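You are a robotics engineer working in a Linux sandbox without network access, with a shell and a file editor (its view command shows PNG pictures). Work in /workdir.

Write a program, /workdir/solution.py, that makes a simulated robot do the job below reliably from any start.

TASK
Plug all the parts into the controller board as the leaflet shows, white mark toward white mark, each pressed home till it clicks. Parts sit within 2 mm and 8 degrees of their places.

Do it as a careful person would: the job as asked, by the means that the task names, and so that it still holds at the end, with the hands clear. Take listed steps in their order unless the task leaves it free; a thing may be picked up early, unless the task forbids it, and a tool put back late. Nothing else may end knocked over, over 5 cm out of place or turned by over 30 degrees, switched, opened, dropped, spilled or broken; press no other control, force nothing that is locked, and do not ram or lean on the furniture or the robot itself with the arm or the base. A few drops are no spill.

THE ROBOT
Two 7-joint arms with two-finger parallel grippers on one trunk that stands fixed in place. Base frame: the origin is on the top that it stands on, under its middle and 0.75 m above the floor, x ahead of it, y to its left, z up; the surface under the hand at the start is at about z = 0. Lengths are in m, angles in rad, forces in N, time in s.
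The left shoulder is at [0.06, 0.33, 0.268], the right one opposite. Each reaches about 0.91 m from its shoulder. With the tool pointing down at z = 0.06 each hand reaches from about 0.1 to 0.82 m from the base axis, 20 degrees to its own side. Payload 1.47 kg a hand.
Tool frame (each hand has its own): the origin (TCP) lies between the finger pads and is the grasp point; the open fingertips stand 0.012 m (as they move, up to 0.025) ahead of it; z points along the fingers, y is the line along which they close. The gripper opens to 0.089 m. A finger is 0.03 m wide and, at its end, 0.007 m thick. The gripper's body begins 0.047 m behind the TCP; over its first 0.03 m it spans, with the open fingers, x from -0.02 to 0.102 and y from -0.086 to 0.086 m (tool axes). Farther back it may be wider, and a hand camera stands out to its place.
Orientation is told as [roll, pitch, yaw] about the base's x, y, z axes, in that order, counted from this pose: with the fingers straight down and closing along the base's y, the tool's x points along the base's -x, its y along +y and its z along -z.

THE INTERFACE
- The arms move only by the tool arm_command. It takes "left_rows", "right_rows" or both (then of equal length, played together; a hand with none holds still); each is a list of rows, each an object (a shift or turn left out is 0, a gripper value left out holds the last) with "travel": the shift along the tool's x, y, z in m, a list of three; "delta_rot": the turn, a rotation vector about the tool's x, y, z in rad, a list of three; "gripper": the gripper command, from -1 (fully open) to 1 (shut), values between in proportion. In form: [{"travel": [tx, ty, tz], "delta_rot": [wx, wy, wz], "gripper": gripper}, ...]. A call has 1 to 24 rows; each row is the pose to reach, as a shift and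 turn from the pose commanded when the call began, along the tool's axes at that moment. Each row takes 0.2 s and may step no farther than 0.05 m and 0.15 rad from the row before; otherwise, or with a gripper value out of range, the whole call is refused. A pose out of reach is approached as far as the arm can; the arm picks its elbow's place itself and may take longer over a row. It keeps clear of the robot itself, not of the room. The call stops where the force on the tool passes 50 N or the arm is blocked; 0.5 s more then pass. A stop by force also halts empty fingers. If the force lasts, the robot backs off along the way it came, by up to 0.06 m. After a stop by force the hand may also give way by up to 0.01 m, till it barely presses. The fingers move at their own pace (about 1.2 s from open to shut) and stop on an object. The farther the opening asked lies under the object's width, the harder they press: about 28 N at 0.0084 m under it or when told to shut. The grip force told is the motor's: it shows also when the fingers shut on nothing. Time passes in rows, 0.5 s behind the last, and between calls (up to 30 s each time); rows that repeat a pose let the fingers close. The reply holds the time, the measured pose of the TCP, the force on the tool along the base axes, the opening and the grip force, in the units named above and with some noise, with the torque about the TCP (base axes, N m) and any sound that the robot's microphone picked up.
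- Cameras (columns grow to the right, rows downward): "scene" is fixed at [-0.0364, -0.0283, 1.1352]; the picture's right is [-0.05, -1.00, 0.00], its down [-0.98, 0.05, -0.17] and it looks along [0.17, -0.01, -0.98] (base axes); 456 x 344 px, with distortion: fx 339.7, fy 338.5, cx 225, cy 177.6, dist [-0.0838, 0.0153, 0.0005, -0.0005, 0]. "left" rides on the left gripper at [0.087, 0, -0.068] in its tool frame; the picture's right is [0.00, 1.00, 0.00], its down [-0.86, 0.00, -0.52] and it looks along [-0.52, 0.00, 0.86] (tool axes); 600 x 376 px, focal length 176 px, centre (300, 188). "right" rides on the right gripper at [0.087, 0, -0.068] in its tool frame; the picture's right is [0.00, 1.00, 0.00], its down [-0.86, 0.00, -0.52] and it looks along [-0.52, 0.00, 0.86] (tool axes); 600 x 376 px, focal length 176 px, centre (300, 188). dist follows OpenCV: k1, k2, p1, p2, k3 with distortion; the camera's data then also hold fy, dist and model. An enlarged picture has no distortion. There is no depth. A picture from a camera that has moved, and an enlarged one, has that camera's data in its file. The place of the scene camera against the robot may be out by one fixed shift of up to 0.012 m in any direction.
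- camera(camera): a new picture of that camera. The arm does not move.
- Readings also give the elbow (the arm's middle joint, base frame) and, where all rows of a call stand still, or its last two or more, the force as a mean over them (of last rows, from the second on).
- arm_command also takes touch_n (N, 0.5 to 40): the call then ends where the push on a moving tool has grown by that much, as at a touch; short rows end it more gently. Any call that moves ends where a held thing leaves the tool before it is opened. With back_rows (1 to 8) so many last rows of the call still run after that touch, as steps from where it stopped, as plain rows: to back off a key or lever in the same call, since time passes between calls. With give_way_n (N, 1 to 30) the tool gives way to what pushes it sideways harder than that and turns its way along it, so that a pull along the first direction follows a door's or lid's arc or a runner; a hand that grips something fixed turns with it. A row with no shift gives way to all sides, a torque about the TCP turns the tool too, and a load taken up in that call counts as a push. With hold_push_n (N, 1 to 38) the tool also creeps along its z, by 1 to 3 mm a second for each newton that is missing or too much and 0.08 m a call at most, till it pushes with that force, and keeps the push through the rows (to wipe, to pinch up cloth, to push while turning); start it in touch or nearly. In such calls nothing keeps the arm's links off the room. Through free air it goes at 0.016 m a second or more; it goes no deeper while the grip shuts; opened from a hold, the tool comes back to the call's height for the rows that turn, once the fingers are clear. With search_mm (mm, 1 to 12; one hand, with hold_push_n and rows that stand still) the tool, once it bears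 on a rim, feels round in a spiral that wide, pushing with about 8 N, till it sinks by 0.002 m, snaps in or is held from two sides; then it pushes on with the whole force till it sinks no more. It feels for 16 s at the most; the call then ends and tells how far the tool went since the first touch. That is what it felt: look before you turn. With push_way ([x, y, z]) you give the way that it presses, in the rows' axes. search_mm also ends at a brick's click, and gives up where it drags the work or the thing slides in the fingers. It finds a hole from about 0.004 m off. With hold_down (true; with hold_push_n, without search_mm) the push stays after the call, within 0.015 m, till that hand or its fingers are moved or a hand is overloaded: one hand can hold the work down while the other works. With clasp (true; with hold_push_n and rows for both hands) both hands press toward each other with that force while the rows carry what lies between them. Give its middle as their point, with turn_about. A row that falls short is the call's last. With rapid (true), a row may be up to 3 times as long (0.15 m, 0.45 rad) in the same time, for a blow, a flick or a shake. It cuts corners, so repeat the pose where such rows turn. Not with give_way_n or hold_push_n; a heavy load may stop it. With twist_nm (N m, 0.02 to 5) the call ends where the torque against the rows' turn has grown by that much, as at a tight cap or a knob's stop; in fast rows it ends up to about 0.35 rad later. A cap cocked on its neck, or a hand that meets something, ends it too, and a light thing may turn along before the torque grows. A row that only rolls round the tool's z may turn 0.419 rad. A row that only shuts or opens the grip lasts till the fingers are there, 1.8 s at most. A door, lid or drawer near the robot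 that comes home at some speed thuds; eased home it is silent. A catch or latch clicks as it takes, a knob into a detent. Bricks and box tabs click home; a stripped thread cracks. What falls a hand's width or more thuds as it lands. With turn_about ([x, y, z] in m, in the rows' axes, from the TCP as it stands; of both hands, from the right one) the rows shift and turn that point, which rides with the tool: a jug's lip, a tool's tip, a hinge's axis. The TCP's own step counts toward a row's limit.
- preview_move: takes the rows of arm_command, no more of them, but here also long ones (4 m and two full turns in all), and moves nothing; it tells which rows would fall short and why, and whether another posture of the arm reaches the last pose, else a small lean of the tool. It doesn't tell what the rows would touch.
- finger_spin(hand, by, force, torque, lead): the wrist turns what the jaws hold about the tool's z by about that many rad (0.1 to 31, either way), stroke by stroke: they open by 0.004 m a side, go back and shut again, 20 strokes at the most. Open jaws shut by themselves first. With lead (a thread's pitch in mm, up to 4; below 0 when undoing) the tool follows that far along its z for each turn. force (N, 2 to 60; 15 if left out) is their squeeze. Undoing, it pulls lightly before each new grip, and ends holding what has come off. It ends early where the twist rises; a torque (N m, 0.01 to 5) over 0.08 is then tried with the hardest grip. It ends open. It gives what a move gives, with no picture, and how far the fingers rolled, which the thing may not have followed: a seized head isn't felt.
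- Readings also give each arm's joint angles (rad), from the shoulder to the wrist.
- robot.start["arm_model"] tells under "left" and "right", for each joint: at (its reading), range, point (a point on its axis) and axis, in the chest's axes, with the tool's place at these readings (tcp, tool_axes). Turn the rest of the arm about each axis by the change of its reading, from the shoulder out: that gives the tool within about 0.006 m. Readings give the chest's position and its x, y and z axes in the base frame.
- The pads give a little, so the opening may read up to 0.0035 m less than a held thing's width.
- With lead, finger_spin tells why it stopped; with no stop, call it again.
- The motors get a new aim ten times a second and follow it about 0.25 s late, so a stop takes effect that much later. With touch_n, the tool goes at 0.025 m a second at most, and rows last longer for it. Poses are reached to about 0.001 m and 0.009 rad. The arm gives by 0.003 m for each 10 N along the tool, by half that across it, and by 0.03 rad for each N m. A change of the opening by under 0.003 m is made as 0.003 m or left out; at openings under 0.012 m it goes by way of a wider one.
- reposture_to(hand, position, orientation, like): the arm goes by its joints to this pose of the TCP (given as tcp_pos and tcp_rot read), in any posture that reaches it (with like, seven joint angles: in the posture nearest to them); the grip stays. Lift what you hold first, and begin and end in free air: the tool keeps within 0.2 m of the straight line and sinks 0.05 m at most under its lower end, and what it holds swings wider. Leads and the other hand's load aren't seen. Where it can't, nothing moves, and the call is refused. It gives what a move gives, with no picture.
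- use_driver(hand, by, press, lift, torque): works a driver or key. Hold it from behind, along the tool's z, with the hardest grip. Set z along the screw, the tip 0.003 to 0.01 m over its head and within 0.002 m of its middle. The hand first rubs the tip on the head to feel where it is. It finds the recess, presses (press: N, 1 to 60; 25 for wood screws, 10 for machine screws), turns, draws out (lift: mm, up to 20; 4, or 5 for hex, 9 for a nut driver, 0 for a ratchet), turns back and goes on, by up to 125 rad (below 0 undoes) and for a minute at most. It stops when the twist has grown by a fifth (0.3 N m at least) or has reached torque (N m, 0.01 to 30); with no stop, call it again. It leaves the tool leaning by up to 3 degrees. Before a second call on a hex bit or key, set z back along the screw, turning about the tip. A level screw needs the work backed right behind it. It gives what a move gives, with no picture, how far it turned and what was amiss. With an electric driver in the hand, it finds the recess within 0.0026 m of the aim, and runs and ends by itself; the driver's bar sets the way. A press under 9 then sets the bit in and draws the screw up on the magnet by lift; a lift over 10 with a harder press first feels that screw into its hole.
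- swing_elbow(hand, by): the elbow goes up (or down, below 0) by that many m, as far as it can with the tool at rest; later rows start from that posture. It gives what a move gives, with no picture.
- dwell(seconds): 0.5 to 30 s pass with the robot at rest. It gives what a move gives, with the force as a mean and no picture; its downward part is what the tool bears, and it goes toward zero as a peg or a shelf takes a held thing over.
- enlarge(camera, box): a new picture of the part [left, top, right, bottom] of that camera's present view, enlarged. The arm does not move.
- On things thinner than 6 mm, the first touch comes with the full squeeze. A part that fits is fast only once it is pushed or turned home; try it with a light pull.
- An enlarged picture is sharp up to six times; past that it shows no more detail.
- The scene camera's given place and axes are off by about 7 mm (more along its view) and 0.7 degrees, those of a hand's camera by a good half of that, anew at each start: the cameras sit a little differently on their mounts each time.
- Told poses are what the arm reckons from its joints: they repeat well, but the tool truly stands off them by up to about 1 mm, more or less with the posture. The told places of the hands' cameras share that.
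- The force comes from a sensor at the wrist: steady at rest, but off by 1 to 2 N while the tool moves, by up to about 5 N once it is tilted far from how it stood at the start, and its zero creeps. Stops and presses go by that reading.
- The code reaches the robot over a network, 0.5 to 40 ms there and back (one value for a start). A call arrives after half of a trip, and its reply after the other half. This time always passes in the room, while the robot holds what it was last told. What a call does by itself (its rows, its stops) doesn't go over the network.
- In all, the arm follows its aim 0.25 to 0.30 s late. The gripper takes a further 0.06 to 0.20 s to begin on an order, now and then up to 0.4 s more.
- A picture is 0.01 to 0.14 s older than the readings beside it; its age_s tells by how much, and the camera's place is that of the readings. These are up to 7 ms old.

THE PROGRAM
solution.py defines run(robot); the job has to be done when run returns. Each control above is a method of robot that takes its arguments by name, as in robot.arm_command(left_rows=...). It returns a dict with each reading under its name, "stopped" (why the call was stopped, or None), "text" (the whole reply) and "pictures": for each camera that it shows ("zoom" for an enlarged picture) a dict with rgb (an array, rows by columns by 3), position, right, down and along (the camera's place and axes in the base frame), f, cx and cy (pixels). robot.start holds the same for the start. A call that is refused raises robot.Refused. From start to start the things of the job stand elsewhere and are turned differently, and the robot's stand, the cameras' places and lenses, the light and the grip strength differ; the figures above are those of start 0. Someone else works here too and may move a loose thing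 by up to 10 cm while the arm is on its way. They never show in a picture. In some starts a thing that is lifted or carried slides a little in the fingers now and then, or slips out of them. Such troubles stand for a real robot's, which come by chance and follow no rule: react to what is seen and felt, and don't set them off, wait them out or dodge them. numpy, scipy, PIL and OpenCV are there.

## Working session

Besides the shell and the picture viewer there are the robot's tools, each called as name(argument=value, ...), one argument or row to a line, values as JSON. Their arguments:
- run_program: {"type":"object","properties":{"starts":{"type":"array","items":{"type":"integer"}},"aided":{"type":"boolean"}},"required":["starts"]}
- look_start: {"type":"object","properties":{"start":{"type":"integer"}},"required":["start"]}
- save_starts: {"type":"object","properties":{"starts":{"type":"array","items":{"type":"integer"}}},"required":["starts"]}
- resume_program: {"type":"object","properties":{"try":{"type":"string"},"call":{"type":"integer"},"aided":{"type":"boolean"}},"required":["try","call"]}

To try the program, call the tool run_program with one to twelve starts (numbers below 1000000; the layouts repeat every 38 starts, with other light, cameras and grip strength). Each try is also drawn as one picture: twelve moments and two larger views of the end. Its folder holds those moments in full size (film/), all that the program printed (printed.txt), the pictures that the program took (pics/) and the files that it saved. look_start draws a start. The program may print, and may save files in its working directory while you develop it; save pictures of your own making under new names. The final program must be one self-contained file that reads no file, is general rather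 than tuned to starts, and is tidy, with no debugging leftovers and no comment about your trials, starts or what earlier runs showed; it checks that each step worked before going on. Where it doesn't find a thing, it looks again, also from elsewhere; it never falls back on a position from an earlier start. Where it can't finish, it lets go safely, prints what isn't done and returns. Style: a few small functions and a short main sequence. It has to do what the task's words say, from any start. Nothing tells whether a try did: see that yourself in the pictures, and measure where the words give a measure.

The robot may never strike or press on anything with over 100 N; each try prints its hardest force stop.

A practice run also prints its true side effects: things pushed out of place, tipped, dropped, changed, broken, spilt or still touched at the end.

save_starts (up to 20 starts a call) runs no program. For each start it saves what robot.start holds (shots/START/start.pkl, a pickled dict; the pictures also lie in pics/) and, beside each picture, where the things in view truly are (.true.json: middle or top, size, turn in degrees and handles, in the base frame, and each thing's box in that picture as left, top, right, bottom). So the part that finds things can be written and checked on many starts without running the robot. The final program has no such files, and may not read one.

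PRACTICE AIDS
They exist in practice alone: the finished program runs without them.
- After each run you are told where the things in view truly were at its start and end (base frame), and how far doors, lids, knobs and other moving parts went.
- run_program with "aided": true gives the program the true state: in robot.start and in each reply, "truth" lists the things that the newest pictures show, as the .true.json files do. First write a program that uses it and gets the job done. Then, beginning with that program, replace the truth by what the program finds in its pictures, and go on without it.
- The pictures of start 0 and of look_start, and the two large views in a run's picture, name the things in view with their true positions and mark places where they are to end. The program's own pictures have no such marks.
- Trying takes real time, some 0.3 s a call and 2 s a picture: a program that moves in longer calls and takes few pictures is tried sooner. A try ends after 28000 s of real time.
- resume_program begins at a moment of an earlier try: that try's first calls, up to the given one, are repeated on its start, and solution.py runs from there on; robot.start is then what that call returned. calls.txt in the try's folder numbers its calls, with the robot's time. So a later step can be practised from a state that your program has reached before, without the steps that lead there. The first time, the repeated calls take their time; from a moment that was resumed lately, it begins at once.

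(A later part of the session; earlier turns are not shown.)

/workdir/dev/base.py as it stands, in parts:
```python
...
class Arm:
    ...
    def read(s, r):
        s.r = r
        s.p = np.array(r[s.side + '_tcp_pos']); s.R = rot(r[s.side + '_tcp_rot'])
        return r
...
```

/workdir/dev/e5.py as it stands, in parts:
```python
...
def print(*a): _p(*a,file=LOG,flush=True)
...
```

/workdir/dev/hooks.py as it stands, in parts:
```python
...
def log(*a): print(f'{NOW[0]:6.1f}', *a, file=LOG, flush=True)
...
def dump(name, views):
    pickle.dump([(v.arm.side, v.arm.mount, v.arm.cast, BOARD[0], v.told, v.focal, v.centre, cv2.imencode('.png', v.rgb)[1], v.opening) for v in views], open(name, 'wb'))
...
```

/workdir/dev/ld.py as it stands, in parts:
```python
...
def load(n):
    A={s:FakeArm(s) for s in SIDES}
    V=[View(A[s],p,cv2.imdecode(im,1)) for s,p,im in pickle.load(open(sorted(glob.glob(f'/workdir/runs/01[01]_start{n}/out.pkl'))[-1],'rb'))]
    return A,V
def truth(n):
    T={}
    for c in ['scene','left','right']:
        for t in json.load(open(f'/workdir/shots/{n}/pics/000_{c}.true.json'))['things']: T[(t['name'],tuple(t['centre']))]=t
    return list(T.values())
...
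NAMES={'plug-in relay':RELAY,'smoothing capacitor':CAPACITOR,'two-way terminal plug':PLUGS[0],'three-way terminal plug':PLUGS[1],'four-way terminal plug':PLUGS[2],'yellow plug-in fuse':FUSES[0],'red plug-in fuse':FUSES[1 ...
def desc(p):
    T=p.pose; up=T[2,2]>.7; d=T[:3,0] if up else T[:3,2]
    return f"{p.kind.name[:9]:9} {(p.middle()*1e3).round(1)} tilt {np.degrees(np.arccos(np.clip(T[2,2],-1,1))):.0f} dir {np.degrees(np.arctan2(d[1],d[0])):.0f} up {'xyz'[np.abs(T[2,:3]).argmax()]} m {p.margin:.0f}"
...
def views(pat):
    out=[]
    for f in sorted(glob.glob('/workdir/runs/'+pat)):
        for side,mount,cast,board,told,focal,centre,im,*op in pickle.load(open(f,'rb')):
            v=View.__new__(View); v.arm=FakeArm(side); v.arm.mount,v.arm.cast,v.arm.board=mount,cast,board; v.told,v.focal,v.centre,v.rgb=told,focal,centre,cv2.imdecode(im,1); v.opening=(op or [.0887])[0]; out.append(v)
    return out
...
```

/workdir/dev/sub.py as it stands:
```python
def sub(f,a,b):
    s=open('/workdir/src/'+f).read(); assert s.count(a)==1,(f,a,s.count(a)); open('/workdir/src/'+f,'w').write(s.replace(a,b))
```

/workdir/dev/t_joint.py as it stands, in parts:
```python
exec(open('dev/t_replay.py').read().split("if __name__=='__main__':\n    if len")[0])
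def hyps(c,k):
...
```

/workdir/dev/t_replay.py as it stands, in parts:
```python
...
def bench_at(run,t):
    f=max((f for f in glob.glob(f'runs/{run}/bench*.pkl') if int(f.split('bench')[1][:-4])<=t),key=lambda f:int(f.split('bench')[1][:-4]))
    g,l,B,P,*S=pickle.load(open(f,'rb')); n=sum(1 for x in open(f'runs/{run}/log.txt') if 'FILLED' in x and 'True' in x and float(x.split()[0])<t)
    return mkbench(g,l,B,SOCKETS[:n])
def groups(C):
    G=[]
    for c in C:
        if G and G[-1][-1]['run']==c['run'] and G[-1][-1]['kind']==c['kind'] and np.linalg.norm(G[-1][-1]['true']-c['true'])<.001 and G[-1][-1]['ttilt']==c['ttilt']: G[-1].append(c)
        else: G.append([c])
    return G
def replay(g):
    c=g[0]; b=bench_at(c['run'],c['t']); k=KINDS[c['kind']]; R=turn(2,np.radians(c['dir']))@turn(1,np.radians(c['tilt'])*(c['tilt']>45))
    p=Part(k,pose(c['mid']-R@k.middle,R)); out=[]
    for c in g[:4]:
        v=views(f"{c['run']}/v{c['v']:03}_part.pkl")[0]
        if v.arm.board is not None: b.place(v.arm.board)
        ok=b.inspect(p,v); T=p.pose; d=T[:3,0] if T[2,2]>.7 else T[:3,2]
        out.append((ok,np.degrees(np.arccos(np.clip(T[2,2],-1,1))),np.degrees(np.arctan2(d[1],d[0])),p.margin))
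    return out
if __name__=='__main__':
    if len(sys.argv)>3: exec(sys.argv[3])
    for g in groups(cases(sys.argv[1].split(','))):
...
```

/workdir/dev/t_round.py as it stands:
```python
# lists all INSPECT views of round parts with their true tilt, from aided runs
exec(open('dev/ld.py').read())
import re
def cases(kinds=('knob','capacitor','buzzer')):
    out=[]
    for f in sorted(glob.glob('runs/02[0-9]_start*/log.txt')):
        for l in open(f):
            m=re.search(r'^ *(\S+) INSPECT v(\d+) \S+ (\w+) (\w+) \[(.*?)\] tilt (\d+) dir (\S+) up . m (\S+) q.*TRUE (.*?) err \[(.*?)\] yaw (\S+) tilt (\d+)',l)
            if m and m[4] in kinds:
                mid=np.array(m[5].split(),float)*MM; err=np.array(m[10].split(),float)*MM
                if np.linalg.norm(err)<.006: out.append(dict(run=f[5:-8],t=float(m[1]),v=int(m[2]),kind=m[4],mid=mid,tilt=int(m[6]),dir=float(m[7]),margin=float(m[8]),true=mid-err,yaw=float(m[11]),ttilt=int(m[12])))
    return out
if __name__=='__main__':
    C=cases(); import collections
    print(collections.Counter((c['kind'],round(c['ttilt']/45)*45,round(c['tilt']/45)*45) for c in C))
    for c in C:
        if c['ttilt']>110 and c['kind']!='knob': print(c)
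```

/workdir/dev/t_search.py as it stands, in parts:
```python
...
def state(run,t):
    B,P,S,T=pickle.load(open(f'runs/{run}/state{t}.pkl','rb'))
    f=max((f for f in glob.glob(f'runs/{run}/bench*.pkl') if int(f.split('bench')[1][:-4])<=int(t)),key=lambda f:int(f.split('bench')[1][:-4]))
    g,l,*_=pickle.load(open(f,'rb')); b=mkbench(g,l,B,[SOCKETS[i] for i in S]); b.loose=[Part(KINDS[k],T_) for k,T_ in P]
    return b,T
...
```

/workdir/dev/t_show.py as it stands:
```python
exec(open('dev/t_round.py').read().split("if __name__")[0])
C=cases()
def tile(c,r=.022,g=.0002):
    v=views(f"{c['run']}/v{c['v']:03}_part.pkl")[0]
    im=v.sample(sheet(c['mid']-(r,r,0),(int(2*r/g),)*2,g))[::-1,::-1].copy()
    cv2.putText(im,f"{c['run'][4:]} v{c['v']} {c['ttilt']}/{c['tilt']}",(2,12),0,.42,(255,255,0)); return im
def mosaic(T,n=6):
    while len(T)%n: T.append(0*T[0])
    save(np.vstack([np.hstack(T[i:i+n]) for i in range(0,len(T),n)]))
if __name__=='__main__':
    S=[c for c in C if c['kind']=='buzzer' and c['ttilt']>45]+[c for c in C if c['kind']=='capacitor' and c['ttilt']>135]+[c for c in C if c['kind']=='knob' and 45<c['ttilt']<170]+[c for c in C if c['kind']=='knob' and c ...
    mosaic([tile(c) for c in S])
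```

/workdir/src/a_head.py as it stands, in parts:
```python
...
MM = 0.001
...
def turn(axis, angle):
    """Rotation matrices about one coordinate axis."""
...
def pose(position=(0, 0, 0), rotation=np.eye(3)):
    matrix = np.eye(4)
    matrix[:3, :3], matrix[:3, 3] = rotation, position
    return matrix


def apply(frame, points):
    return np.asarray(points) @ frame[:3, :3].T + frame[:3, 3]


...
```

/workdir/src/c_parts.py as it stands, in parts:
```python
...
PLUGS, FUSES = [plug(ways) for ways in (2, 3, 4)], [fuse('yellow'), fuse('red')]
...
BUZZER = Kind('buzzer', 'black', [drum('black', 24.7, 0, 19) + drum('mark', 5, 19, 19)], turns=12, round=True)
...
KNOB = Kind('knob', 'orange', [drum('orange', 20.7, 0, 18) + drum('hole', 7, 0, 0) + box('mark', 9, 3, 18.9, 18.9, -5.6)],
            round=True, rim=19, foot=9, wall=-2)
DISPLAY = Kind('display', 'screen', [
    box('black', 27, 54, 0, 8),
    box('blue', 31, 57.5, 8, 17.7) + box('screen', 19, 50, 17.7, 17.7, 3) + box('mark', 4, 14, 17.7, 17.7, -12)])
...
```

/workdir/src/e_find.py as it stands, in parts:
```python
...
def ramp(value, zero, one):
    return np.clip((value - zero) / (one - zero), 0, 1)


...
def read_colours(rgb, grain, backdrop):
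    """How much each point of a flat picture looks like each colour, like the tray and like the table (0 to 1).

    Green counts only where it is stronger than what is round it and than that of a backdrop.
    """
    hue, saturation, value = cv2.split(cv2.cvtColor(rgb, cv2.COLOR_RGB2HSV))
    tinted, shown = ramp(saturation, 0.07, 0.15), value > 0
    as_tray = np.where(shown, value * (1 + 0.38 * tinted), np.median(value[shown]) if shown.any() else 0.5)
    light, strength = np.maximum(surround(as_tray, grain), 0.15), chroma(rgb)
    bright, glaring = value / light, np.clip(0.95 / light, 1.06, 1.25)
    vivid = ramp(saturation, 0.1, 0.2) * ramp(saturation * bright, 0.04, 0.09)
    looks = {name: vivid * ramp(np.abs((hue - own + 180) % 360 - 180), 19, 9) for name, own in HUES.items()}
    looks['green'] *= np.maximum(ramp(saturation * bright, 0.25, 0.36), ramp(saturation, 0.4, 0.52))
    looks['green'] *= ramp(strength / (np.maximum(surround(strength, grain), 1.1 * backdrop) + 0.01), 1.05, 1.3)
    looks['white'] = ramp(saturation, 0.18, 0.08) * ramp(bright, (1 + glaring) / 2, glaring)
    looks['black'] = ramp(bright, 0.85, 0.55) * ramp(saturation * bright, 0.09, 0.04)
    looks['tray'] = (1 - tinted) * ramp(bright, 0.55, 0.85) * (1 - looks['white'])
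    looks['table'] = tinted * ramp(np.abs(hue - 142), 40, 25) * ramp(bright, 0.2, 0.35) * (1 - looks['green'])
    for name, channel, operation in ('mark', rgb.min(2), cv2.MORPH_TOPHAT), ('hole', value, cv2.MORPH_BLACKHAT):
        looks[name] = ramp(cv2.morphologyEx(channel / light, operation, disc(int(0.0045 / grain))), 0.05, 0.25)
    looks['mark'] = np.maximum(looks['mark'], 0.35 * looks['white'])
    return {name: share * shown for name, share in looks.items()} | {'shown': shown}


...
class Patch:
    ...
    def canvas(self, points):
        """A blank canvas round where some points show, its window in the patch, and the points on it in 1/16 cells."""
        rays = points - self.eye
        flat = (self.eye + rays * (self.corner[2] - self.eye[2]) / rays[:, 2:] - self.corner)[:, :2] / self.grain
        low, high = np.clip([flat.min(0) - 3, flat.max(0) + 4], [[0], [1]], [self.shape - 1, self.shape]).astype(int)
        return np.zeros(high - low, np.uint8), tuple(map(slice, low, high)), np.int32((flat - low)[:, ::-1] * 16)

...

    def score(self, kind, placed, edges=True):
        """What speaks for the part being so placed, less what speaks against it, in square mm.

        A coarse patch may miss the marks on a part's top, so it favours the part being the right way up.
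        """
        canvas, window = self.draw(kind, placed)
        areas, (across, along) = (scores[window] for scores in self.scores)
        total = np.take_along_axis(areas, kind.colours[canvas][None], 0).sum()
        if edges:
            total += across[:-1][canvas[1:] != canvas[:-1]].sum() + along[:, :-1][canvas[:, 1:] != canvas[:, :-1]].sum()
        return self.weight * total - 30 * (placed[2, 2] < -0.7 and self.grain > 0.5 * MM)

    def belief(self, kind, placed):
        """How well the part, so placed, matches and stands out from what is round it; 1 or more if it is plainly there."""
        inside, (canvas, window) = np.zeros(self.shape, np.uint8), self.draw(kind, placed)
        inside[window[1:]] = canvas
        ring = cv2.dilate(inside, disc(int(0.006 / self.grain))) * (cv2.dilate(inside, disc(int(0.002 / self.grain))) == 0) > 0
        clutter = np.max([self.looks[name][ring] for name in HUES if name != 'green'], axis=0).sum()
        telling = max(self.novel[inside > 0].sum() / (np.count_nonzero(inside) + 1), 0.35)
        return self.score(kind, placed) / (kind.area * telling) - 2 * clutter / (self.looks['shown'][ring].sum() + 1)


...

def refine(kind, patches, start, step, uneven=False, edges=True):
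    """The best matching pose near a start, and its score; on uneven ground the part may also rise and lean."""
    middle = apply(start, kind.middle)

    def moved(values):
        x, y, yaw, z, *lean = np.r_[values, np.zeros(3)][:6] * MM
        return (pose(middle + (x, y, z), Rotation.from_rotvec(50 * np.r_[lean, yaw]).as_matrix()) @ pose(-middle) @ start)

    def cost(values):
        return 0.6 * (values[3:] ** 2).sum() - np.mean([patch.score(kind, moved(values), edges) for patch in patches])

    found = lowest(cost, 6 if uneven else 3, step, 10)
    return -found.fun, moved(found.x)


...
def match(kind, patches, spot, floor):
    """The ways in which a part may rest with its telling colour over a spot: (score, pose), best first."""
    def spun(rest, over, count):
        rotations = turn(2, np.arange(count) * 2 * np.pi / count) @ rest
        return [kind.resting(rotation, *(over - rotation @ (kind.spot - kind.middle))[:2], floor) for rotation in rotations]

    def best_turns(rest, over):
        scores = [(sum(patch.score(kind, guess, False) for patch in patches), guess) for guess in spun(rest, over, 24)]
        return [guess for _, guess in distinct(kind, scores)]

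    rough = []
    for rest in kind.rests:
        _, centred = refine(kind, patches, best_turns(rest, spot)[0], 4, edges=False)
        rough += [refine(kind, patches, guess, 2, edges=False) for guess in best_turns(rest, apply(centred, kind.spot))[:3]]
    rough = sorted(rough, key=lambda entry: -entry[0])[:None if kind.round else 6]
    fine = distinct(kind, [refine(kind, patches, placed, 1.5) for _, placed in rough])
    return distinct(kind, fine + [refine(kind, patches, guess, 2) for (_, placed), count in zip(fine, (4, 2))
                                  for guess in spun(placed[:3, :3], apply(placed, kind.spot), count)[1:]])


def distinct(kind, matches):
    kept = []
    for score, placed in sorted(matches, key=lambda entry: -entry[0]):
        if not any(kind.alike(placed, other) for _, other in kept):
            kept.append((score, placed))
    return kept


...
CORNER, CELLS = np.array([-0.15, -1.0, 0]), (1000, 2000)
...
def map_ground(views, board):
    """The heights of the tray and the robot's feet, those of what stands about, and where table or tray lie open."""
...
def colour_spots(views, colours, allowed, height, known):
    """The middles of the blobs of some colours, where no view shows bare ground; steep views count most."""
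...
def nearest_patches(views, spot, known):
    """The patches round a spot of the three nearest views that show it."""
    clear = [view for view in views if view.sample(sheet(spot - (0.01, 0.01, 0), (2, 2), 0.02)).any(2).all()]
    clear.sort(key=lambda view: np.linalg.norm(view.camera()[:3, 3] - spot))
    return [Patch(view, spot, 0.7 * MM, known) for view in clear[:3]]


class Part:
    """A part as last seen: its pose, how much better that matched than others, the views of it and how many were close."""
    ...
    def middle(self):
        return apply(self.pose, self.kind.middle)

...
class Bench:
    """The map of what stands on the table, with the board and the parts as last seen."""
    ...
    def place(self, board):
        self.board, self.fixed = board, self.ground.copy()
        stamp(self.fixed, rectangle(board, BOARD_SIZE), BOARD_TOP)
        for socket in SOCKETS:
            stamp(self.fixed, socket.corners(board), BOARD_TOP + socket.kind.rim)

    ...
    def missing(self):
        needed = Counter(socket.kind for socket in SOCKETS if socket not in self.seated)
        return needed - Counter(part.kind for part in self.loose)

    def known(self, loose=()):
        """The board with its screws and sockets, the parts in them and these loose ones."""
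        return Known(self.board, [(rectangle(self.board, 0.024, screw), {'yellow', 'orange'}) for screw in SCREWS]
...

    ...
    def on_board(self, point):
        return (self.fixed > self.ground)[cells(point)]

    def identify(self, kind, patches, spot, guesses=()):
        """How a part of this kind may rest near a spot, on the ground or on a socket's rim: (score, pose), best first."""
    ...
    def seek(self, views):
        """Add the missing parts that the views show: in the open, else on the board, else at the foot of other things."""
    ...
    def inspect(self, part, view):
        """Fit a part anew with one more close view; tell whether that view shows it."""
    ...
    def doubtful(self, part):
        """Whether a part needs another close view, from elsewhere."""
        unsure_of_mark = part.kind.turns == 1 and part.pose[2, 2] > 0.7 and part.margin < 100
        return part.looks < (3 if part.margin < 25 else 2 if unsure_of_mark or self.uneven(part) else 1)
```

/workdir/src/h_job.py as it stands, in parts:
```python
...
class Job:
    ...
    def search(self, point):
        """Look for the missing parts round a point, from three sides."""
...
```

View /tmp/a.png

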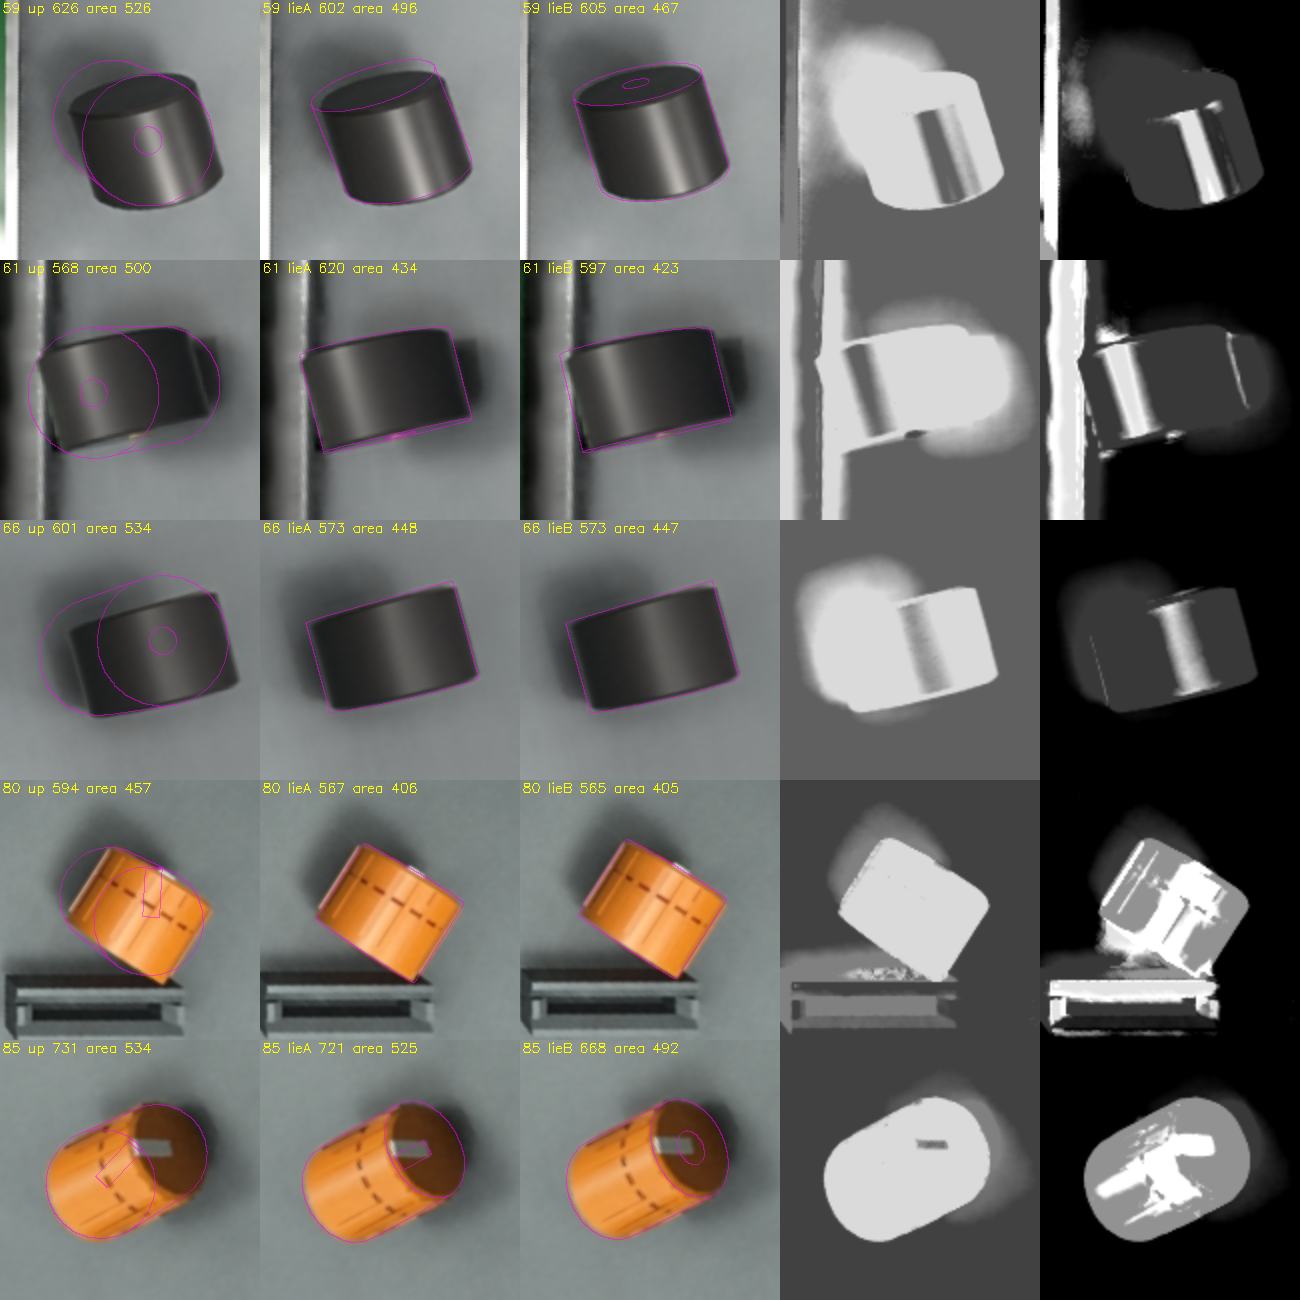

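```bash
cd /workdir && cat > dev/t_close.py <<'E'
# t_close.py OUT [code]: replays groups of close views of all kinds
exec(open('dev/t_replay.py').read().split("if __name__=='__main__':\n    if len")[0])
from multiprocessing import Pool
cv2.setNumThreads(1)
def allcases():
    out=[]
    for f in sorted(glob.glob('runs/02[2-9]_start*/log.txt')):
        for l in open(f):
            m=re.search(r'^ *(\S+) INSPECT v(\d+) \S+ (True) (.*?) \[(.*?)\] tilt (\d+) dir (\S+) up (.) m (\S+) q.*TRUE (.*?) err \[(.*?)\] yaw (\S+) tilt (\d+)',l)
            if m:
                mid=np.array(m[5].split(),float)*MM; err=np.array(m[11].split(),float)*MM
                if np.linalg.norm(err)<.006 and any(n.startswith(m[10].strip()) and k.name==m[4] for n,k in NAMES.items()): out.append(dict(run=f[5:-8],t=float(m[1]),v=int(m[2]),kind=m[4],mid=mid,tilt=int(m[6]),dir=float(m[7]),up=m[8],margin=float(m[9]),true=mid-err,yaw=float(m[12]),ttilt=int(m[13])))
    return out
def replay(g):
    c=g[0]; b=bench_at(c['run'],c['t']); k=KINDS[c['kind']]; R=turn(2,np.radians(c['dir']))@turn(1,np.radians(c['tilt'])*(c['tilt']>45))@turn(2,np.pi/2*(c['up']=='y'))
    p=Part(k,pose(c['mid']-R@k.middle,R)); out=[]
    for c in g[:3]:
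        v=views(f"{c['run']}/v{c['v']:03}_part.pkl")[0]
        if v.arm.board is not None: b.place(v.arm.board)
        t0=time.process_time(); ok=b.inspect(p,v); T=p.pose; d=T[:3,0] if T[2,2]>.7 else T[:3,2]
        out.append(dict(ok=ok,tilt=np.degrees(np.arccos(np.clip(T[2,2],-1,1))),dir=np.degrees(np.arctan2(d[1],d[0])),up='xyz'[np.abs(T[2,:3]).argmax()],margin=p.margin,err=(p.middle()-c['true'])*1e3,doubt=b.doubtful(p),t=time.process_time()-t0))
    return out
def work(g):
    try: return g,replay(g)
    except Exception as e: return g,repr(e)
def report(R,show=True):
    bad=0; E=[]; Y=[]; D=[]
    for g,o in R:
        c=g[-1]
        if isinstance(o,str): print(c['run'],c['v'],o); continue
        k=KINDS[c['kind']]; ref=c['dir'] if abs(c['tilt']-c['ttilt'])<30 else None
        if c['ttilt']<5: ref=c['yaw']+90
        period=360/k.turns if c['ttilt']<45 else 360
        def dy(x): return 0 if ref is None or c['ttilt']>135 or k is BUZZER and c['ttilt']<45 else (x['dir']-ref+period/2)%period-period/2
        def wrong(x): return not x['ok'] or abs(x['tilt']-c['ttilt'])>20 or abs(dy(x))>12 or (not k.round and 45<c['ttilt']<135 and x['up']!=c['up'])
        if any(map(wrong,o)):
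            bad+=1
            if show: print(g[0]['run'],g[0]['v'],c['kind'],'true',c['ttilt'],ref,c['up'],'|',' | '.join(f"{'*' if wrong(x) else ''}{'' if x['ok'] else 'NO '}{x['tilt']:.0f} {x['dir']:.0f} {x['up']} m{x['margin']:.0f}{'?' if x['doubt'] else ''}" for x in o))
        else: E.append(o[0]['err'][:2]); D.append(o[0]['doubt']); Y+=[dy(o[0])]*(c['ttilt']<5)
    print(len(R),'groups',bad,'bad; err',np.percentile(np.linalg.norm(E,axis=1),[50,90,99]),'yaw',np.percentile(np.abs(Y),[50,90,99,100]),'doubt',np.mean(D).round(2),'time',np.mean([x['t'] for g,o in R if not isinstance(o,str) for x in o]).round(1))
if __name__=='__main__':
    if len(sys.argv)>2: exec(sys.argv[2])
    G=groups(allcases()); rng=np.random.default_rng(0)
    hard=lambda g: len(g)>1 or g[0]['margin']<60 or 5<g[0]['ttilt']<85 or g[0]['ttilt']>100
    G=[g for g in G if rng.random()<(1 if g[0]['kind'] in ('knob','buzzer') and g[0]['ttilt']>5 else .45 if hard(g) else .12)]
    with Pool(2) as P: R=P.map(work,G,1)
    pickle.dump(R,open(f'/tmp/{sys.argv[1]}.pkl','wb')); report(R)
E
export OMP_NUM_THREADS=1 OPENBLAS_NUM_THREADS=1; time timeout 570 python dev/t_close.py c0
```

```text
024_start43 48 capacitor true 90 -177.0 x | *90 4 x m2? | 90 -176 x m38 | 90 -177 x m23
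025_start48 19 relay true 90 103.0 y | *92 -168 x m23? | 89 104 y m13? | *83 -169 y m16
025_start50 59 buzzer true 90 None z | *0 96 z m40
025_start50 60 buzzer true 90 -165.0 x | *90 15 x m7? | *0 101 z m7? | 90 -164 x m11
025_start50 64 buzzer true 90 -165.0 x | *0 98 z m21? | 90 -164 x m24? | 90 -163 x m12
025_start63 38 motor driver true 94 -7.0 y | *6 -91 z m68? | *8 -98 z m53 | 92 -10 y m144
026_start9 35 capacitor true 90 38.0 x | *90 -143 x m0? | *90 -142 x m3? | 90 38 x m54
026_start9 80 knob true 90 147.0 x | *0 172 z m0? | 90 152 x m24? | *90 -32 x m18
026_start9 84 knob true 90 118.0 x | *90 -63 x m37 | *90 -62 x m18? | 90 122 x m4
210 groups 9 bad; err [1.29 2.25 4.47] yaw [0.36 1.06 3.53 3.83] doubt 0.3 time 0.7
real	2m27.115s
user	4m47.316s
sys	0m2.145s
```

```bash
cd /workdir && export OMP_NUM_THREADS=1 OPENBLAS_NUM_THREADS=1; cat > /tmp/v1.py <<'E'
_es=edge_scores
def edge_scores(rgb,grain): return _es(rgb,grain)*2
E
cat > /tmp/v2.py <<'E'
_rc=read_colours
def read_colours(rgb,grain,backdrop):
    L=_rc(rgb,grain,backdrop); h,s,v=cv2.split(cv2.cvtColor(rgb,cv2.COLOR_RGB2HSV)); L['mark']=L['mark']*np.maximum(ramp(s,.5,.3),L['yellow']); return L
E
timeout 280 python dev/t_close.py c1 "exec(open('/tmp/v1.py').read())"; timeout 280 python dev/t_close.py c2 "exec(open('/tmp/v1.py').read());exec(open('/tmp/v2.py').read())"
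```

```text
022_start30 77 capacitor true 90 -137.0 x | *85 47 x m3?
025_start50 59 buzzer true 90 None z | *0 89 z m81
025_start50 60 buzzer true 90 -165.0 x | *90 14 x m19? | *0 5 z m8? | 90 -165 x m18
025_start63 38 motor driver true 94 -7.0 y | *2 -94 z m65? | 92 -12 y m170 | 92 -11 y m179
026_start9 80 knob true 90 147.0 x | *0 -60 z m0? | *90 -28 x m14? | *90 -32 x m20
026_start9 84 knob true 90 118.0 x | *90 -63 x m46 | *90 -62 x m27 | *90 -57 x m8
210 groups 6 bad; err [1.32 2.27 3.61] yaw [0.29 1.2  3.81 4.86] doubt 0.26 time 0.7
022_start30 77 capacitor true 90 -137.0 x | *85 47 x m167?
025_start50 59 buzzer true 90 None z | *0 89 z m81
025_start50 60 buzzer true 90 -165.0 x | *90 14 x m19? | *0 5 z m8? | 90 -165 x m18
025_start63 38 motor driver true 94 -7.0 y | *5 -96 z m89? | 91 -11 y m160 | 93 -11 y m177
026_start9 80 knob true 90 147.0 x | 90 142 x m29 | *90 -27 x m10? | *90 -32 x m14
026_start9 84 knob true 90 118.0 x | *90 -63 x m62 | *90 -62 x m33 | *90 -58 x m17
210 groups 6 bad; err [1.32 2.24 3.61] yaw [0.3  1.2  3.94 4.44] doubt 0.26 time 0.7
```

```bash
cd /workdir && cat > /tmp/q.py <<'E'
exec(open('dev/t_show.py').read().split("if __name__=='__main__':\n    S")[0])
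S=[c for c in C if c['kind']=='buzzer' and c['ttilt']<10]+[c for c in C if c['run']=='022_start30' and c['v'] in (77,78)]
mosaic([tile(c,.022,.0003) for c in S],9)
E
timeout 100 python /tmp/q.py
```

```text
(no output)
```

View /tmp/a.png

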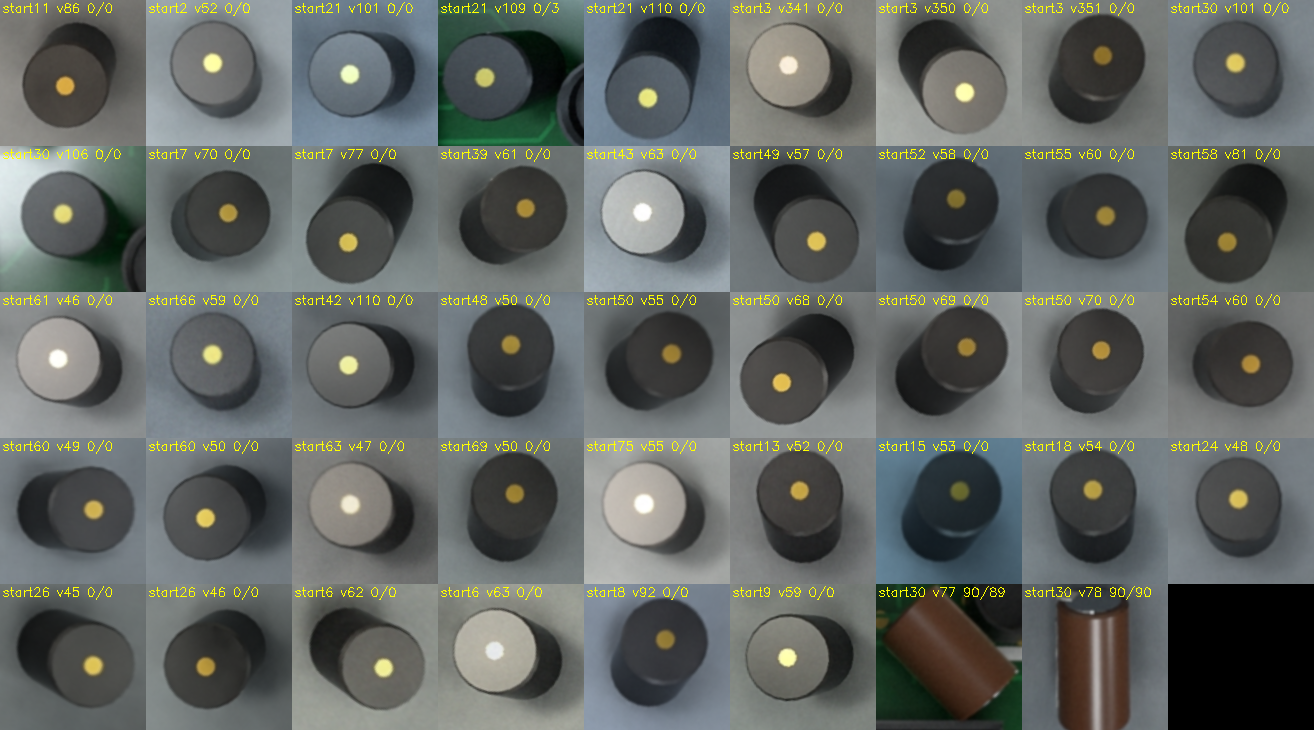

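```bash
cd /workdir && export OMP_NUM_THREADS=1 OPENBLAS_NUM_THREADS=1; python - <<'E'
exec(open('dev/sub.py').read())
sub('e_find.py', """        rough += [refine(kind, patches, guess, 2, edges=False) for guess in best_turns(rest, apply(centred, kind.spot))[:3]]
    rough = sorted(rough, key=lambda entry: -entry[0])[:None if kind.round else 6]
    fine = distinct(kind, [refine(kind, patches, placed, 1.5) for _, placed in rough])
""", """        guesses = best_turns(rest, apply(centred, kind.spot))[:12 if kind.round else 3]
        rough += [refine(kind, patches, guess, 2, edges=kind.round) for guess in guesses]
    fine = distinct(kind, [refine(kind, patches, placed, 1.5) for _, placed in sorted(rough, key=lambda entry: -entry[0])[:6]])
""")
sub('e_find.py', "unsure_of_mark = part.kind.turns == 1 and part.pose[2, 2] > 0.7 and part.margin < 100", "unsure_of_mark = part.kind not in FUSES and part.pose[2, 2] > 0.7 and part.margin < 100")
E
timeout 280 python dev/t_close.py c3 "exec(open('/tmp/v1.py').read());exec(open('/tmp/v2.py').read())"; timeout 250 python dev/t_replay.py knob,buzzer "c['ttilt']>20 and c['v']<90 or c['run']>'026_start2'" "exec(open('/tmp/v1.py').read());exec(open('/tmp/v2.py').read())"
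```

```text
022_start30 77 capacitor true 90 -137.0 x | *85 45 x m172?
024_start43 48 capacitor true 90 -177.0 x | *90 4 x m0? | 90 -175 x m50 | 90 -177 x m35
025_start50 59 buzzer true 90 None z | *0 96 z m18?
025_start50 60 buzzer true 90 -165.0 x | *90 15 x m22? | 90 -166 x m2? | 90 -165 x m22
025_start63 38 motor driver true 94 -7.0 y | *5 -96 z m89? | 91 -11 y m160 | 93 -11 y m177
026_start18 30 capacitor true 90 -91.0 x | *90 90 x m0? | 90 -91 x m37 | 90 -91 x m70
026_start8 64 capacitor true 90 36.0 x | *90 -145 x m0? | 90 35 x m49 | 90 35 x m32
026_start9 35 capacitor true 90 38.0 x | *90 -143 x m0? | *90 -142 x m1? | 90 37 x m39
026_start9 80 knob true 90 147.0 x | 90 142 x m31 | 90 141 x m7? | *90 -33 x m11
026_start9 84 knob true 90 118.0 x | *90 -63 x m61 | *90 -62 x m31 | *90 -67 x m35
210 groups 10 bad; err [1.32 2.24 3.62] yaw [0.35 1.25 3.94 4.44] doubt 0.26 time 0.8
022_start7 75 buzzer true 90 89.0 | 90 -93 m29
022_start7 76 buzzer true 90 0.0 | 90 180 m48
025_start50 59 buzzer true 90 197.0 | 0 96 m18
025_start50 60 buzzer true 90 195.0 | 90 15 m22 | 90 -166 m2 | 90 -165 m22 | 90 -165 m18
025_start50 64 buzzer true 90 195.0 | 90 -166 m27 | 90 -165 m40 | 90 -163 m28 | 90 -165 m26
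026_start24 48 buzzer true 0 83.0 | 0 8 m146
026_start24 52 knob true 0 22.0 | 0 22 m185
026_start26 45 buzzer true 0 179.0 | 0 -0 m130 | 0 5 m120
026_start26 50 knob true 0 0.0 | 0 -1 m193
026_start6 62 buzzer true 0 21.0 | 0 3 m132 | 0 8 m117
026_start6 67 knob true 0 49.0 | 0 49 m181
026_start8 92 buzzer true 0 -1.0 | 0 97 m86
026_start8 96 knob true 0 152.0 | 0 152 m140
026_start8 102 knob true 0 204.0 | 0 -153 m0 | 0 -155 m98 | 0 -156 m119
026_start9 59 buzzer true 0 -34.0 | 0 88 m317
026_start9 65 knob true 0 144.0 | 0 144 m156
026_start9 69 knob true 152 -29.0 | 154 -177 m101 | 153 -178 m147 | 153 -178 m151
026_start9 72 knob true 180 -63.0 | 180 -169 m137 | 180 98 m147 | 180 99 m142 | 180 126 m148
026_start9 80 knob true 90 -33.0 | 90 142 m31 | 90 141 m7 | 90 -33 m11 | 90 -38 m7
026_start9 84 knob true 90 -63.0 | 90 -63 m61 | 90 -62 m31 | 90 -67 m35 | 90 -63 m38
026_start9 88 knob true 180 20.0 | 180 101 m135 | 180 14 m137 | 180 -174 m137 | 180 8 m140
026_start9 98 knob true 180 22.0 | 180 -1 m156 | 180 1 m137 | 180 -2 m149 | 180 13 m141
026_start9 103 knob true 180 24.0 | 180 98 m156 | 180 99 m144 | 180 6 m130 | 180 -172 m136
026_start9 108 knob true 180 26.0 | 180 7 m153 | 180 12 m151 | 180 10 m137 | 180 -98 m138
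```

```bash
cd /workdir && cp -r src /tmp/src_before && cat dev/t_all.py; ls dev; ls runs | head -100 | tr '\n' ' '
```

```text
exec(open('dev/ld.py').read())
exec(open('dev/t_plan.py').read().split("\n",1)[1].split("if __name__")[0])
def gb(n):
    if glob.glob(f'/workdir/runs/018_start{n}/bench*') and not glob.glob(f'/workdir/runs/017_start{n}/bench*'): return bench(f'018_start{n}/')
    return getbench(n)
if __name__=='__main__':
  for n in map(int,sys.argv[1:]):
    b=gb(n); A=[FakeArm(s) for s in SIDES]; print('START',n,b.board[:2,3]*1e3,len(b.loose)); T0=time.time(); N=0
    for so in SOCKETS:
        ps=[p for p in b.loose if p.kind is so.kind]
        if not ps: print('  no',so.kind.name); continue
        p=min(ps,key=lambda p:flips(p.kind,p.pose))
        for _ in range(5):
            t=time.time(); st=Planner(b,A,p,so,[]).plan(); N+=1
            print(f"  {desc(p)[:-4]} {time.time()-t:.1f}s",st and sdesc(st,p.pose),flush=True)
            if st is None or st.seats: break
            p.pose=st.goal
        b.loose.remove(p); b.seated.append(so)
    print('TOTAL',n,N,round(time.time()-T0),flush=True)
ba.py
ba2.py
base.py
carry.py
col.py
dims.py
e1.py
e2.py
e3.py
e4.py
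e5.py
ed.py
epi.py
hooks.py
ins.py
k1.py
kin.py
ld.py
mont.py
s1.py
sock.py
sock2.py
sub.py
t_all.py
t_caught.py
t_close.py
t_cr.py
t_drop.py
t_elbow.py
t_elbow2.py
t_force.py
t_fp.py
t_joint.py
t_loop.py
t_map.py
t_near.py
t_plan.py
t_press.py
t_ref.py
t_replay.py
t_round.py
t_route.py
t_search.py
t_seek.py
t_show.py
t_single.py
t_width.py
t_yaw.py
x1.py
x2.py
x3.py
x4.py
x5.py
x6.py
002_start1 004_start0 005_start0 006_start0 007_start0 008_start0 008_start38 009_start0 010_start19 010_start7 011_start1 011_start10 011_start19 011_start28 011_start30 011_start7 012_start1 013_start1 014_start1 015_start1 016_start0 017_start11 017_start14 017_start16 017_start17 017_start20 017_start21 017_start22 017_start23 017_start25 017_start31 017_start37 017_start4 018_start0 018_start14 018_start16 018_start2 018_start21 018_start3 018_start5 018_start7 019_start2 019_start3 020_start11 020_start2 021_start21 022_start21 022_start3 022_start30 022_start7 023_start30 023_start7 024_start39 024_start43 024_start49 024_start52 024_start55 024_start58 024_start61 024_start66 025_start42 025_start48 025_start50 025_start54 025_start60 025_start63 025_start69 025_start75 026_start13 026_start15 026_start18 026_start24 026_start26 026_start6 026_start8 026_start9 
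```

```bash
cd /workdir && cat dev/t_seek.py; cat dev/t_fp.py; cat dev/t_drop.py | head -40; ls runs/02[2-6]*/search*.pkl | wc -l;  ls runs/0*/survey*.pkl | wc -l
```

```text
exec(open('dev/ld.py').read())
for n in map(int,sys.argv[1:]):
    A,V=cal(n); B=A['right'].board
    for a in A.values(): a.cast=white_balance([v for v in V if v.arm is a][0],B)
    t=time.time(); b=Bench(*map_ground(V,B),B,[]); b.seek(V,V,B); print('START',n,round(time.time()-t),len(b.loose))
    T=[t for t in truth(n) if t['name'] in NAMES]
    for p in b.loose:
        t=min(T,key=lambda t:np.linalg.norm(t['centre']-p.middle())); e=(p.middle()-t['centre'])*1e3
        bad=NAMES[t['name']] is not p.kind or np.linalg.norm(e)>3
        if bad: print(' ',desc(p),'|',(e.round(1),t['yaw'],t['tilt']) if np.linalg.norm(e)<20 else '')
    pickle.dump((b.ground,b.level,b.board,[(list(NAMES.values()).index(p.kind),p.pose) for p in b.loose]),open(f'/tmp/bench{n}.pkl','wb'))
exec(open('dev/t_search.py').read().split("if __name__")[0])
# every kind is sought on the board; plugs and fuses that are seated are taken for loose
for a in sys.argv[1:]:
    run,t=a.split(':'); b,T=state(run,t); V=views(f'{run}/search{t}.pkl'); t0=time.time()
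    hidden=[s for s in b.seated if s.tints()]; b.seated=[s for s in b.seated if not s.tints()]
    b.missing=lambda:Counter({k:1 for k in KINDS.values()})
    S=sorted(b.sightings(V,b.fixed>b.ground,.033,{'black'}),key=lambda e:-e[0]); 
    print(a,f'{time.time()-t0:.0f}s','unseated',[s.kind.name for s in hidden],flush=True)
    for sc,p in S:
        tr=min(T,key=lambda t:np.linalg.norm(t['centre']-p.middle())); d=np.linalg.norm(tr['centre']-p.middle())
        same=NAMES.get(tr['name']) is p.kind
        if same or d>.02: print('   ','ok   ' if same and d<.02 else 'FALSE',f'{sc/p.kind.area:.2f}',desc(p),tdesc(T,p),flush=True)
exec(open('dev/ld.py').read())
tiles=[]
for a in sys.argv[1:]:
    run,t=a.split(':'); V=views(f'{run}/survey{t}.pkl'); _,_,B,P,*S=pickle.load(open(f'runs/{run}/bench{t}.pkl','rb'))
    S=[SOCKETS[i] for i in sum(S,[])]; t0=time.time()
    b=Bench(*map_ground(V,B),B,S); b.seek(V)
    old=[Part(KINDS[k],T) for k,T in P]
    print(a,f'{time.time()-t0:.0f}s',len(b.loose),'old',len(old),'missing',[k.name for k in b.missing().elements()])
    for p in b.loose:
        odd=(b.fixed>b.ground)[cells(p.middle())] or not b.level[cells(p.middle())]
        if odd or not any(o.kind is p.kind and np.linalg.norm(o.middle()-p.middle())<.005 for o in old):
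            pp=nearest_patches(V,p.middle(),b.known())
            print('   new',desc(p),np.array([x.belief(p.kind,p.pose) for x in pp]))
            W=sorted(V,key=lambda v:np.linalg.norm(v.camera()[:3,3]-p.middle()))[:2]
            im=np.hstack([overlay(v,p) for v in W]).copy(); cv2.putText(im,a[4:]+' '+p.kind.name,(2,12),0,.45,(255,255,0)); tiles.append(im)
    for o in old:
        if not any(o.kind is p.kind and np.linalg.norm(o.middle()-p.middle())<.005 for p in b.loose): print('   old',desc(o))
while len(tiles)%4: tiles.append(0*tiles[0])
if tiles: save(np.vstack([np.hstack(tiles[i:i+4]) for i in range(0,len(tiles),4)]))
222
287
```

```bash
cd /workdir && python - <<'E'
exec(open('dev/sub.py').read())
sub('e_find.py', "    looks['mark'] = np.maximum(looks['mark'], 0.35 * looks['white'])\n",
 "    looks['mark'] = np.maximum(looks['mark'] * np.maximum(ramp(saturation, 0.5, 0.3), looks['yellow']), 0.35 * looks['white'])\n")
sub('e_find.py', "    def score(self, kind, placed, edges=True):\n", "    def score(self, kind, placed, edges):\n")
sub('e_find.py', '''        """What speaks for the part being so placed, less what speaks against it, in square mm.
''', '''        """What speaks for the part being so placed, less what speaks against it, in square mm; edges have a weight.
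''')
sub('e_find.py', """            total += across[:-1][canvas[1:] != canvas[:-1]].sum() + along[:, :-1][canvas[:, 1:] != canvas[:, :-1]].sum()
""", """            total += edges * (across[:-1][np.diff(canvas, axis=0) > 0].sum() + along[:, :-1][np.diff(canvas) > 0].sum())
""")
sub('e_find.py', "return self.score(kind, placed) / (kind.area * telling)", "return self.score(kind, placed, 1) / (kind.area * telling)")
sub('e_find.py', "def refine(kind, patches, start, step, uneven=False, edges=True):", "def refine(kind, patches, start, step, uneven=False, edges=2):")
sub('e_find.py', "patch.score(kind, guess, False)", "patch.score(kind, guess, 0)")
sub('e_find.py', "[0], 4, edges=False)", "[0], 4, edges=0)")
sub('e_find.py', "edges=kind.round)", "edges=2 * kind.round)")
sub('e_find.py', "3 if part.margin < 25 else", "3 if part.margin < 40 else")
E
cat > dev/t_far.py <<'E'
# t_far.py SRC survey|search : far-view regression
import sys
exec(open('dev/t_search.py').read().split("if __name__")[0].replace("exec(open('dev/ld.py').read())","exec(open('dev/ld.py').read().replace('/workdir/src/',sys.argv[1]+'/'))"))
import re,io,contextlib
from multiprocessing import Pool
cv2.setNumThreads(1)
def judge(p,T):
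    t=min(T,key=lambda t:np.linalg.norm(t['centre']-p.middle())); e=np.linalg.norm(p.middle()-t['centre'])*1e3
    if e>20: return 'unlisted' if p.kind in (KNOB,DISPLAY) else 'FALSE'
    if NAMES.get(t['name']) is not p.kind: return 'KIND'
    if abs(np.degrees(np.arccos(np.clip(p.pose[2,2],-1,1)))-t['tilt'])>25: return 'rest'
    d=p.pose[:3,0]
    if t['tilt']<5 and p.kind.turns==1 and abs((np.degrees(np.arctan2(d[1],d[0]))-t['yaw']-90+180)%360-180)>20: return 'yaw'
    return 'ok' if e<5 else 'off'
def survey(run):
    f=min(glob.glob(f'runs/{run}/bench*.pkl'),key=lambda f:int(f.split('bench')[1][:-4])); t=f.split('bench')[1][:-4]
    V=views(f'{run}/survey{t}.pkl'); g,l,B,*_=pickle.load(open(f,'rb')); t0=time.process_time(); b=Bench(*map_ground(V,B),B,[]); b.seek(V)
    T=[t for t in truth(int(run.split('start')[1])%38) if t['name'] in NAMES]
    return run,time.process_time()-t0,[(p.kind.name,judge(p,T)) for p in b.loose]+[(k.name,'MISSED') for k in b.missing().elements()]
def search(a):
    run,t=a; b,T=state(run,t); V=views(f'{run}/search{t}.pkl'); old=list(b.loose); t0=time.process_time()
    if not T: return a,0,[]
    b.seek(V); return a,time.process_time()-t0,[(p.kind.name,judge(p,T)) for p in b.loose if p not in old]+[(k.name,'MISSED') for k in b.missing().elements()]
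if __name__=='__main__':
    if sys.argv[2]=='survey': J=sorted(f.split('/')[1] for f in glob.glob('runs/02[4-6]_start*'))[::int(sys.argv[3])]
    else:
        J=[]
        for f in sorted(glob.glob('runs/02[4-6]_start*/log.txt')):
            J+=[(f.split('/')[1],str(int(float(l.split()[0])))) for l in open(f) if 'FOUND' in l]
        J=[j for j in sorted(set(J)) if glob.glob(f'runs/{j[0]}/state{j[1]}.pkl')][::int(sys.argv[3])]
    with Pool(2) as P: R=P.map(globals()[sys.argv[2]],J,1)
    print(len(R),'time',np.mean([r[1] for r in R]).round(1),Counter(v for r in R for _,v in r[2]))
    for r in R:
        if odd:=[x for x in r[2] if x[1] not in ('ok','unlisted')]: print('  ',r[0],odd)
E
export OMP_NUM_THREADS=1 OPENBLAS_NUM_THREADS=1; (timeout 280 python dev/t_far.py /tmp/src_before survey 2; timeout 280 python dev/t_far.py /workdir/src survey 2)
```

```text
(no output)
```

```bash
cd /workdir && export OMP_NUM_THREADS=1 OPENBLAS_NUM_THREADS=1; (timeout 280 python dev/t_far.py /tmp/src_before search 1; timeout 280 python dev/t_far.py /workdir/src search 1)
```

```text
32 time 2.7 Counter({'ok': 31, 'rest': 1})
   ('024_start55', '631') [('red fuse', 'rest')]
32 time 2.7 Counter({'ok': 30, 'rest': 1, 'MISSED': 1})
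   ('024_start55', '631') [('red fuse', 'rest')]
   ('026_start8', '2452') [('display', 'MISSED')]
```

```bash
cd /workdir && pgrep -af python | head; grep -n "edges" src/e_find.py | cut -c1-170; cat > /tmp/q.py <<'E'
import sys
exec(open('dev/t_search.py').read().split("if __name__")[0].replace("exec(open('dev/ld.py').read())","exec(open('dev/ld.py').read().replace('/workdir/src/',sys.argv[1]+'/'))"))
b,T=state('026_start8','2452'); V=views('026_start8/search2452.pkl'); known=b.known(b.loose)
for colour,spot in colour_spots(V,{'screen','black'},np.ones(CELLS,bool)&(b.ground<.02),.012,known):
    if np.linalg.norm(spot[:2]-(.176,.101))<.04:
        P=nearest_patches(V,spot,known); M=b.identify(DISPLAY,P,spot)
        print(colour,spot*1e3,b.on_board(spot),[(round(s),desc(Part(DISPLAY,m))[10:-4],np.array([p.belief(DISPLAY,m) for p in P])) for s,m in M[:2]])
E
timeout 100 python /tmp/q.py /tmp/src_before; echo; timeout 100 python /tmp/q.py /workdir/src
```

```text
134:    def score(self, kind, placed, edges):
135:        """What speaks for the part being so placed, less what speaks against it, in square mm; edges have a weight.
142:        if edges:
143:            total += edges * (across[:-1][np.diff(canvas, axis=0) > 0].sum() + along[:, :-1][np.diff(canvas) > 0].sum())
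162:def refine(kind, patches, start, step, uneven=False, edges=2):
171:        return 0.6 * (values[3:] ** 2).sum() - np.mean([patch.score(kind, moved(values), edges) for patch in patches])
178:    """An upright round part's pose with the light patches on its top laid on a view's edges; None if its turn is unclear."""
204:        _, centred = refine(kind, patches, best_turns(rest, spot)[0], 4, edges=0)
206:        rough += [refine(kind, patches, guess, 2, edges=2 * kind.round) for guess in guesses]
black [196.86 114.92  12.  ] False [(548, '[175.8 101.1  15.1] tilt 168 dir 18 up z', array([0.39, 0.66, 0.63])), (276, '[177.9  86.7  15. ] tilt 166 dir 23 up z', array([-0.16, -0.15, -0.26]))]

black [196.86 114.92  12.  ] False [(730, '[175.   99.9  14. ] tilt 176 dir 52 up z', array([-0.06,  0.64,  0.6 ])), (353, '[179.9  82.4  14. ] tilt 176 dir 17 up z', array([-0.42, -0.02, -0.18]))]
```

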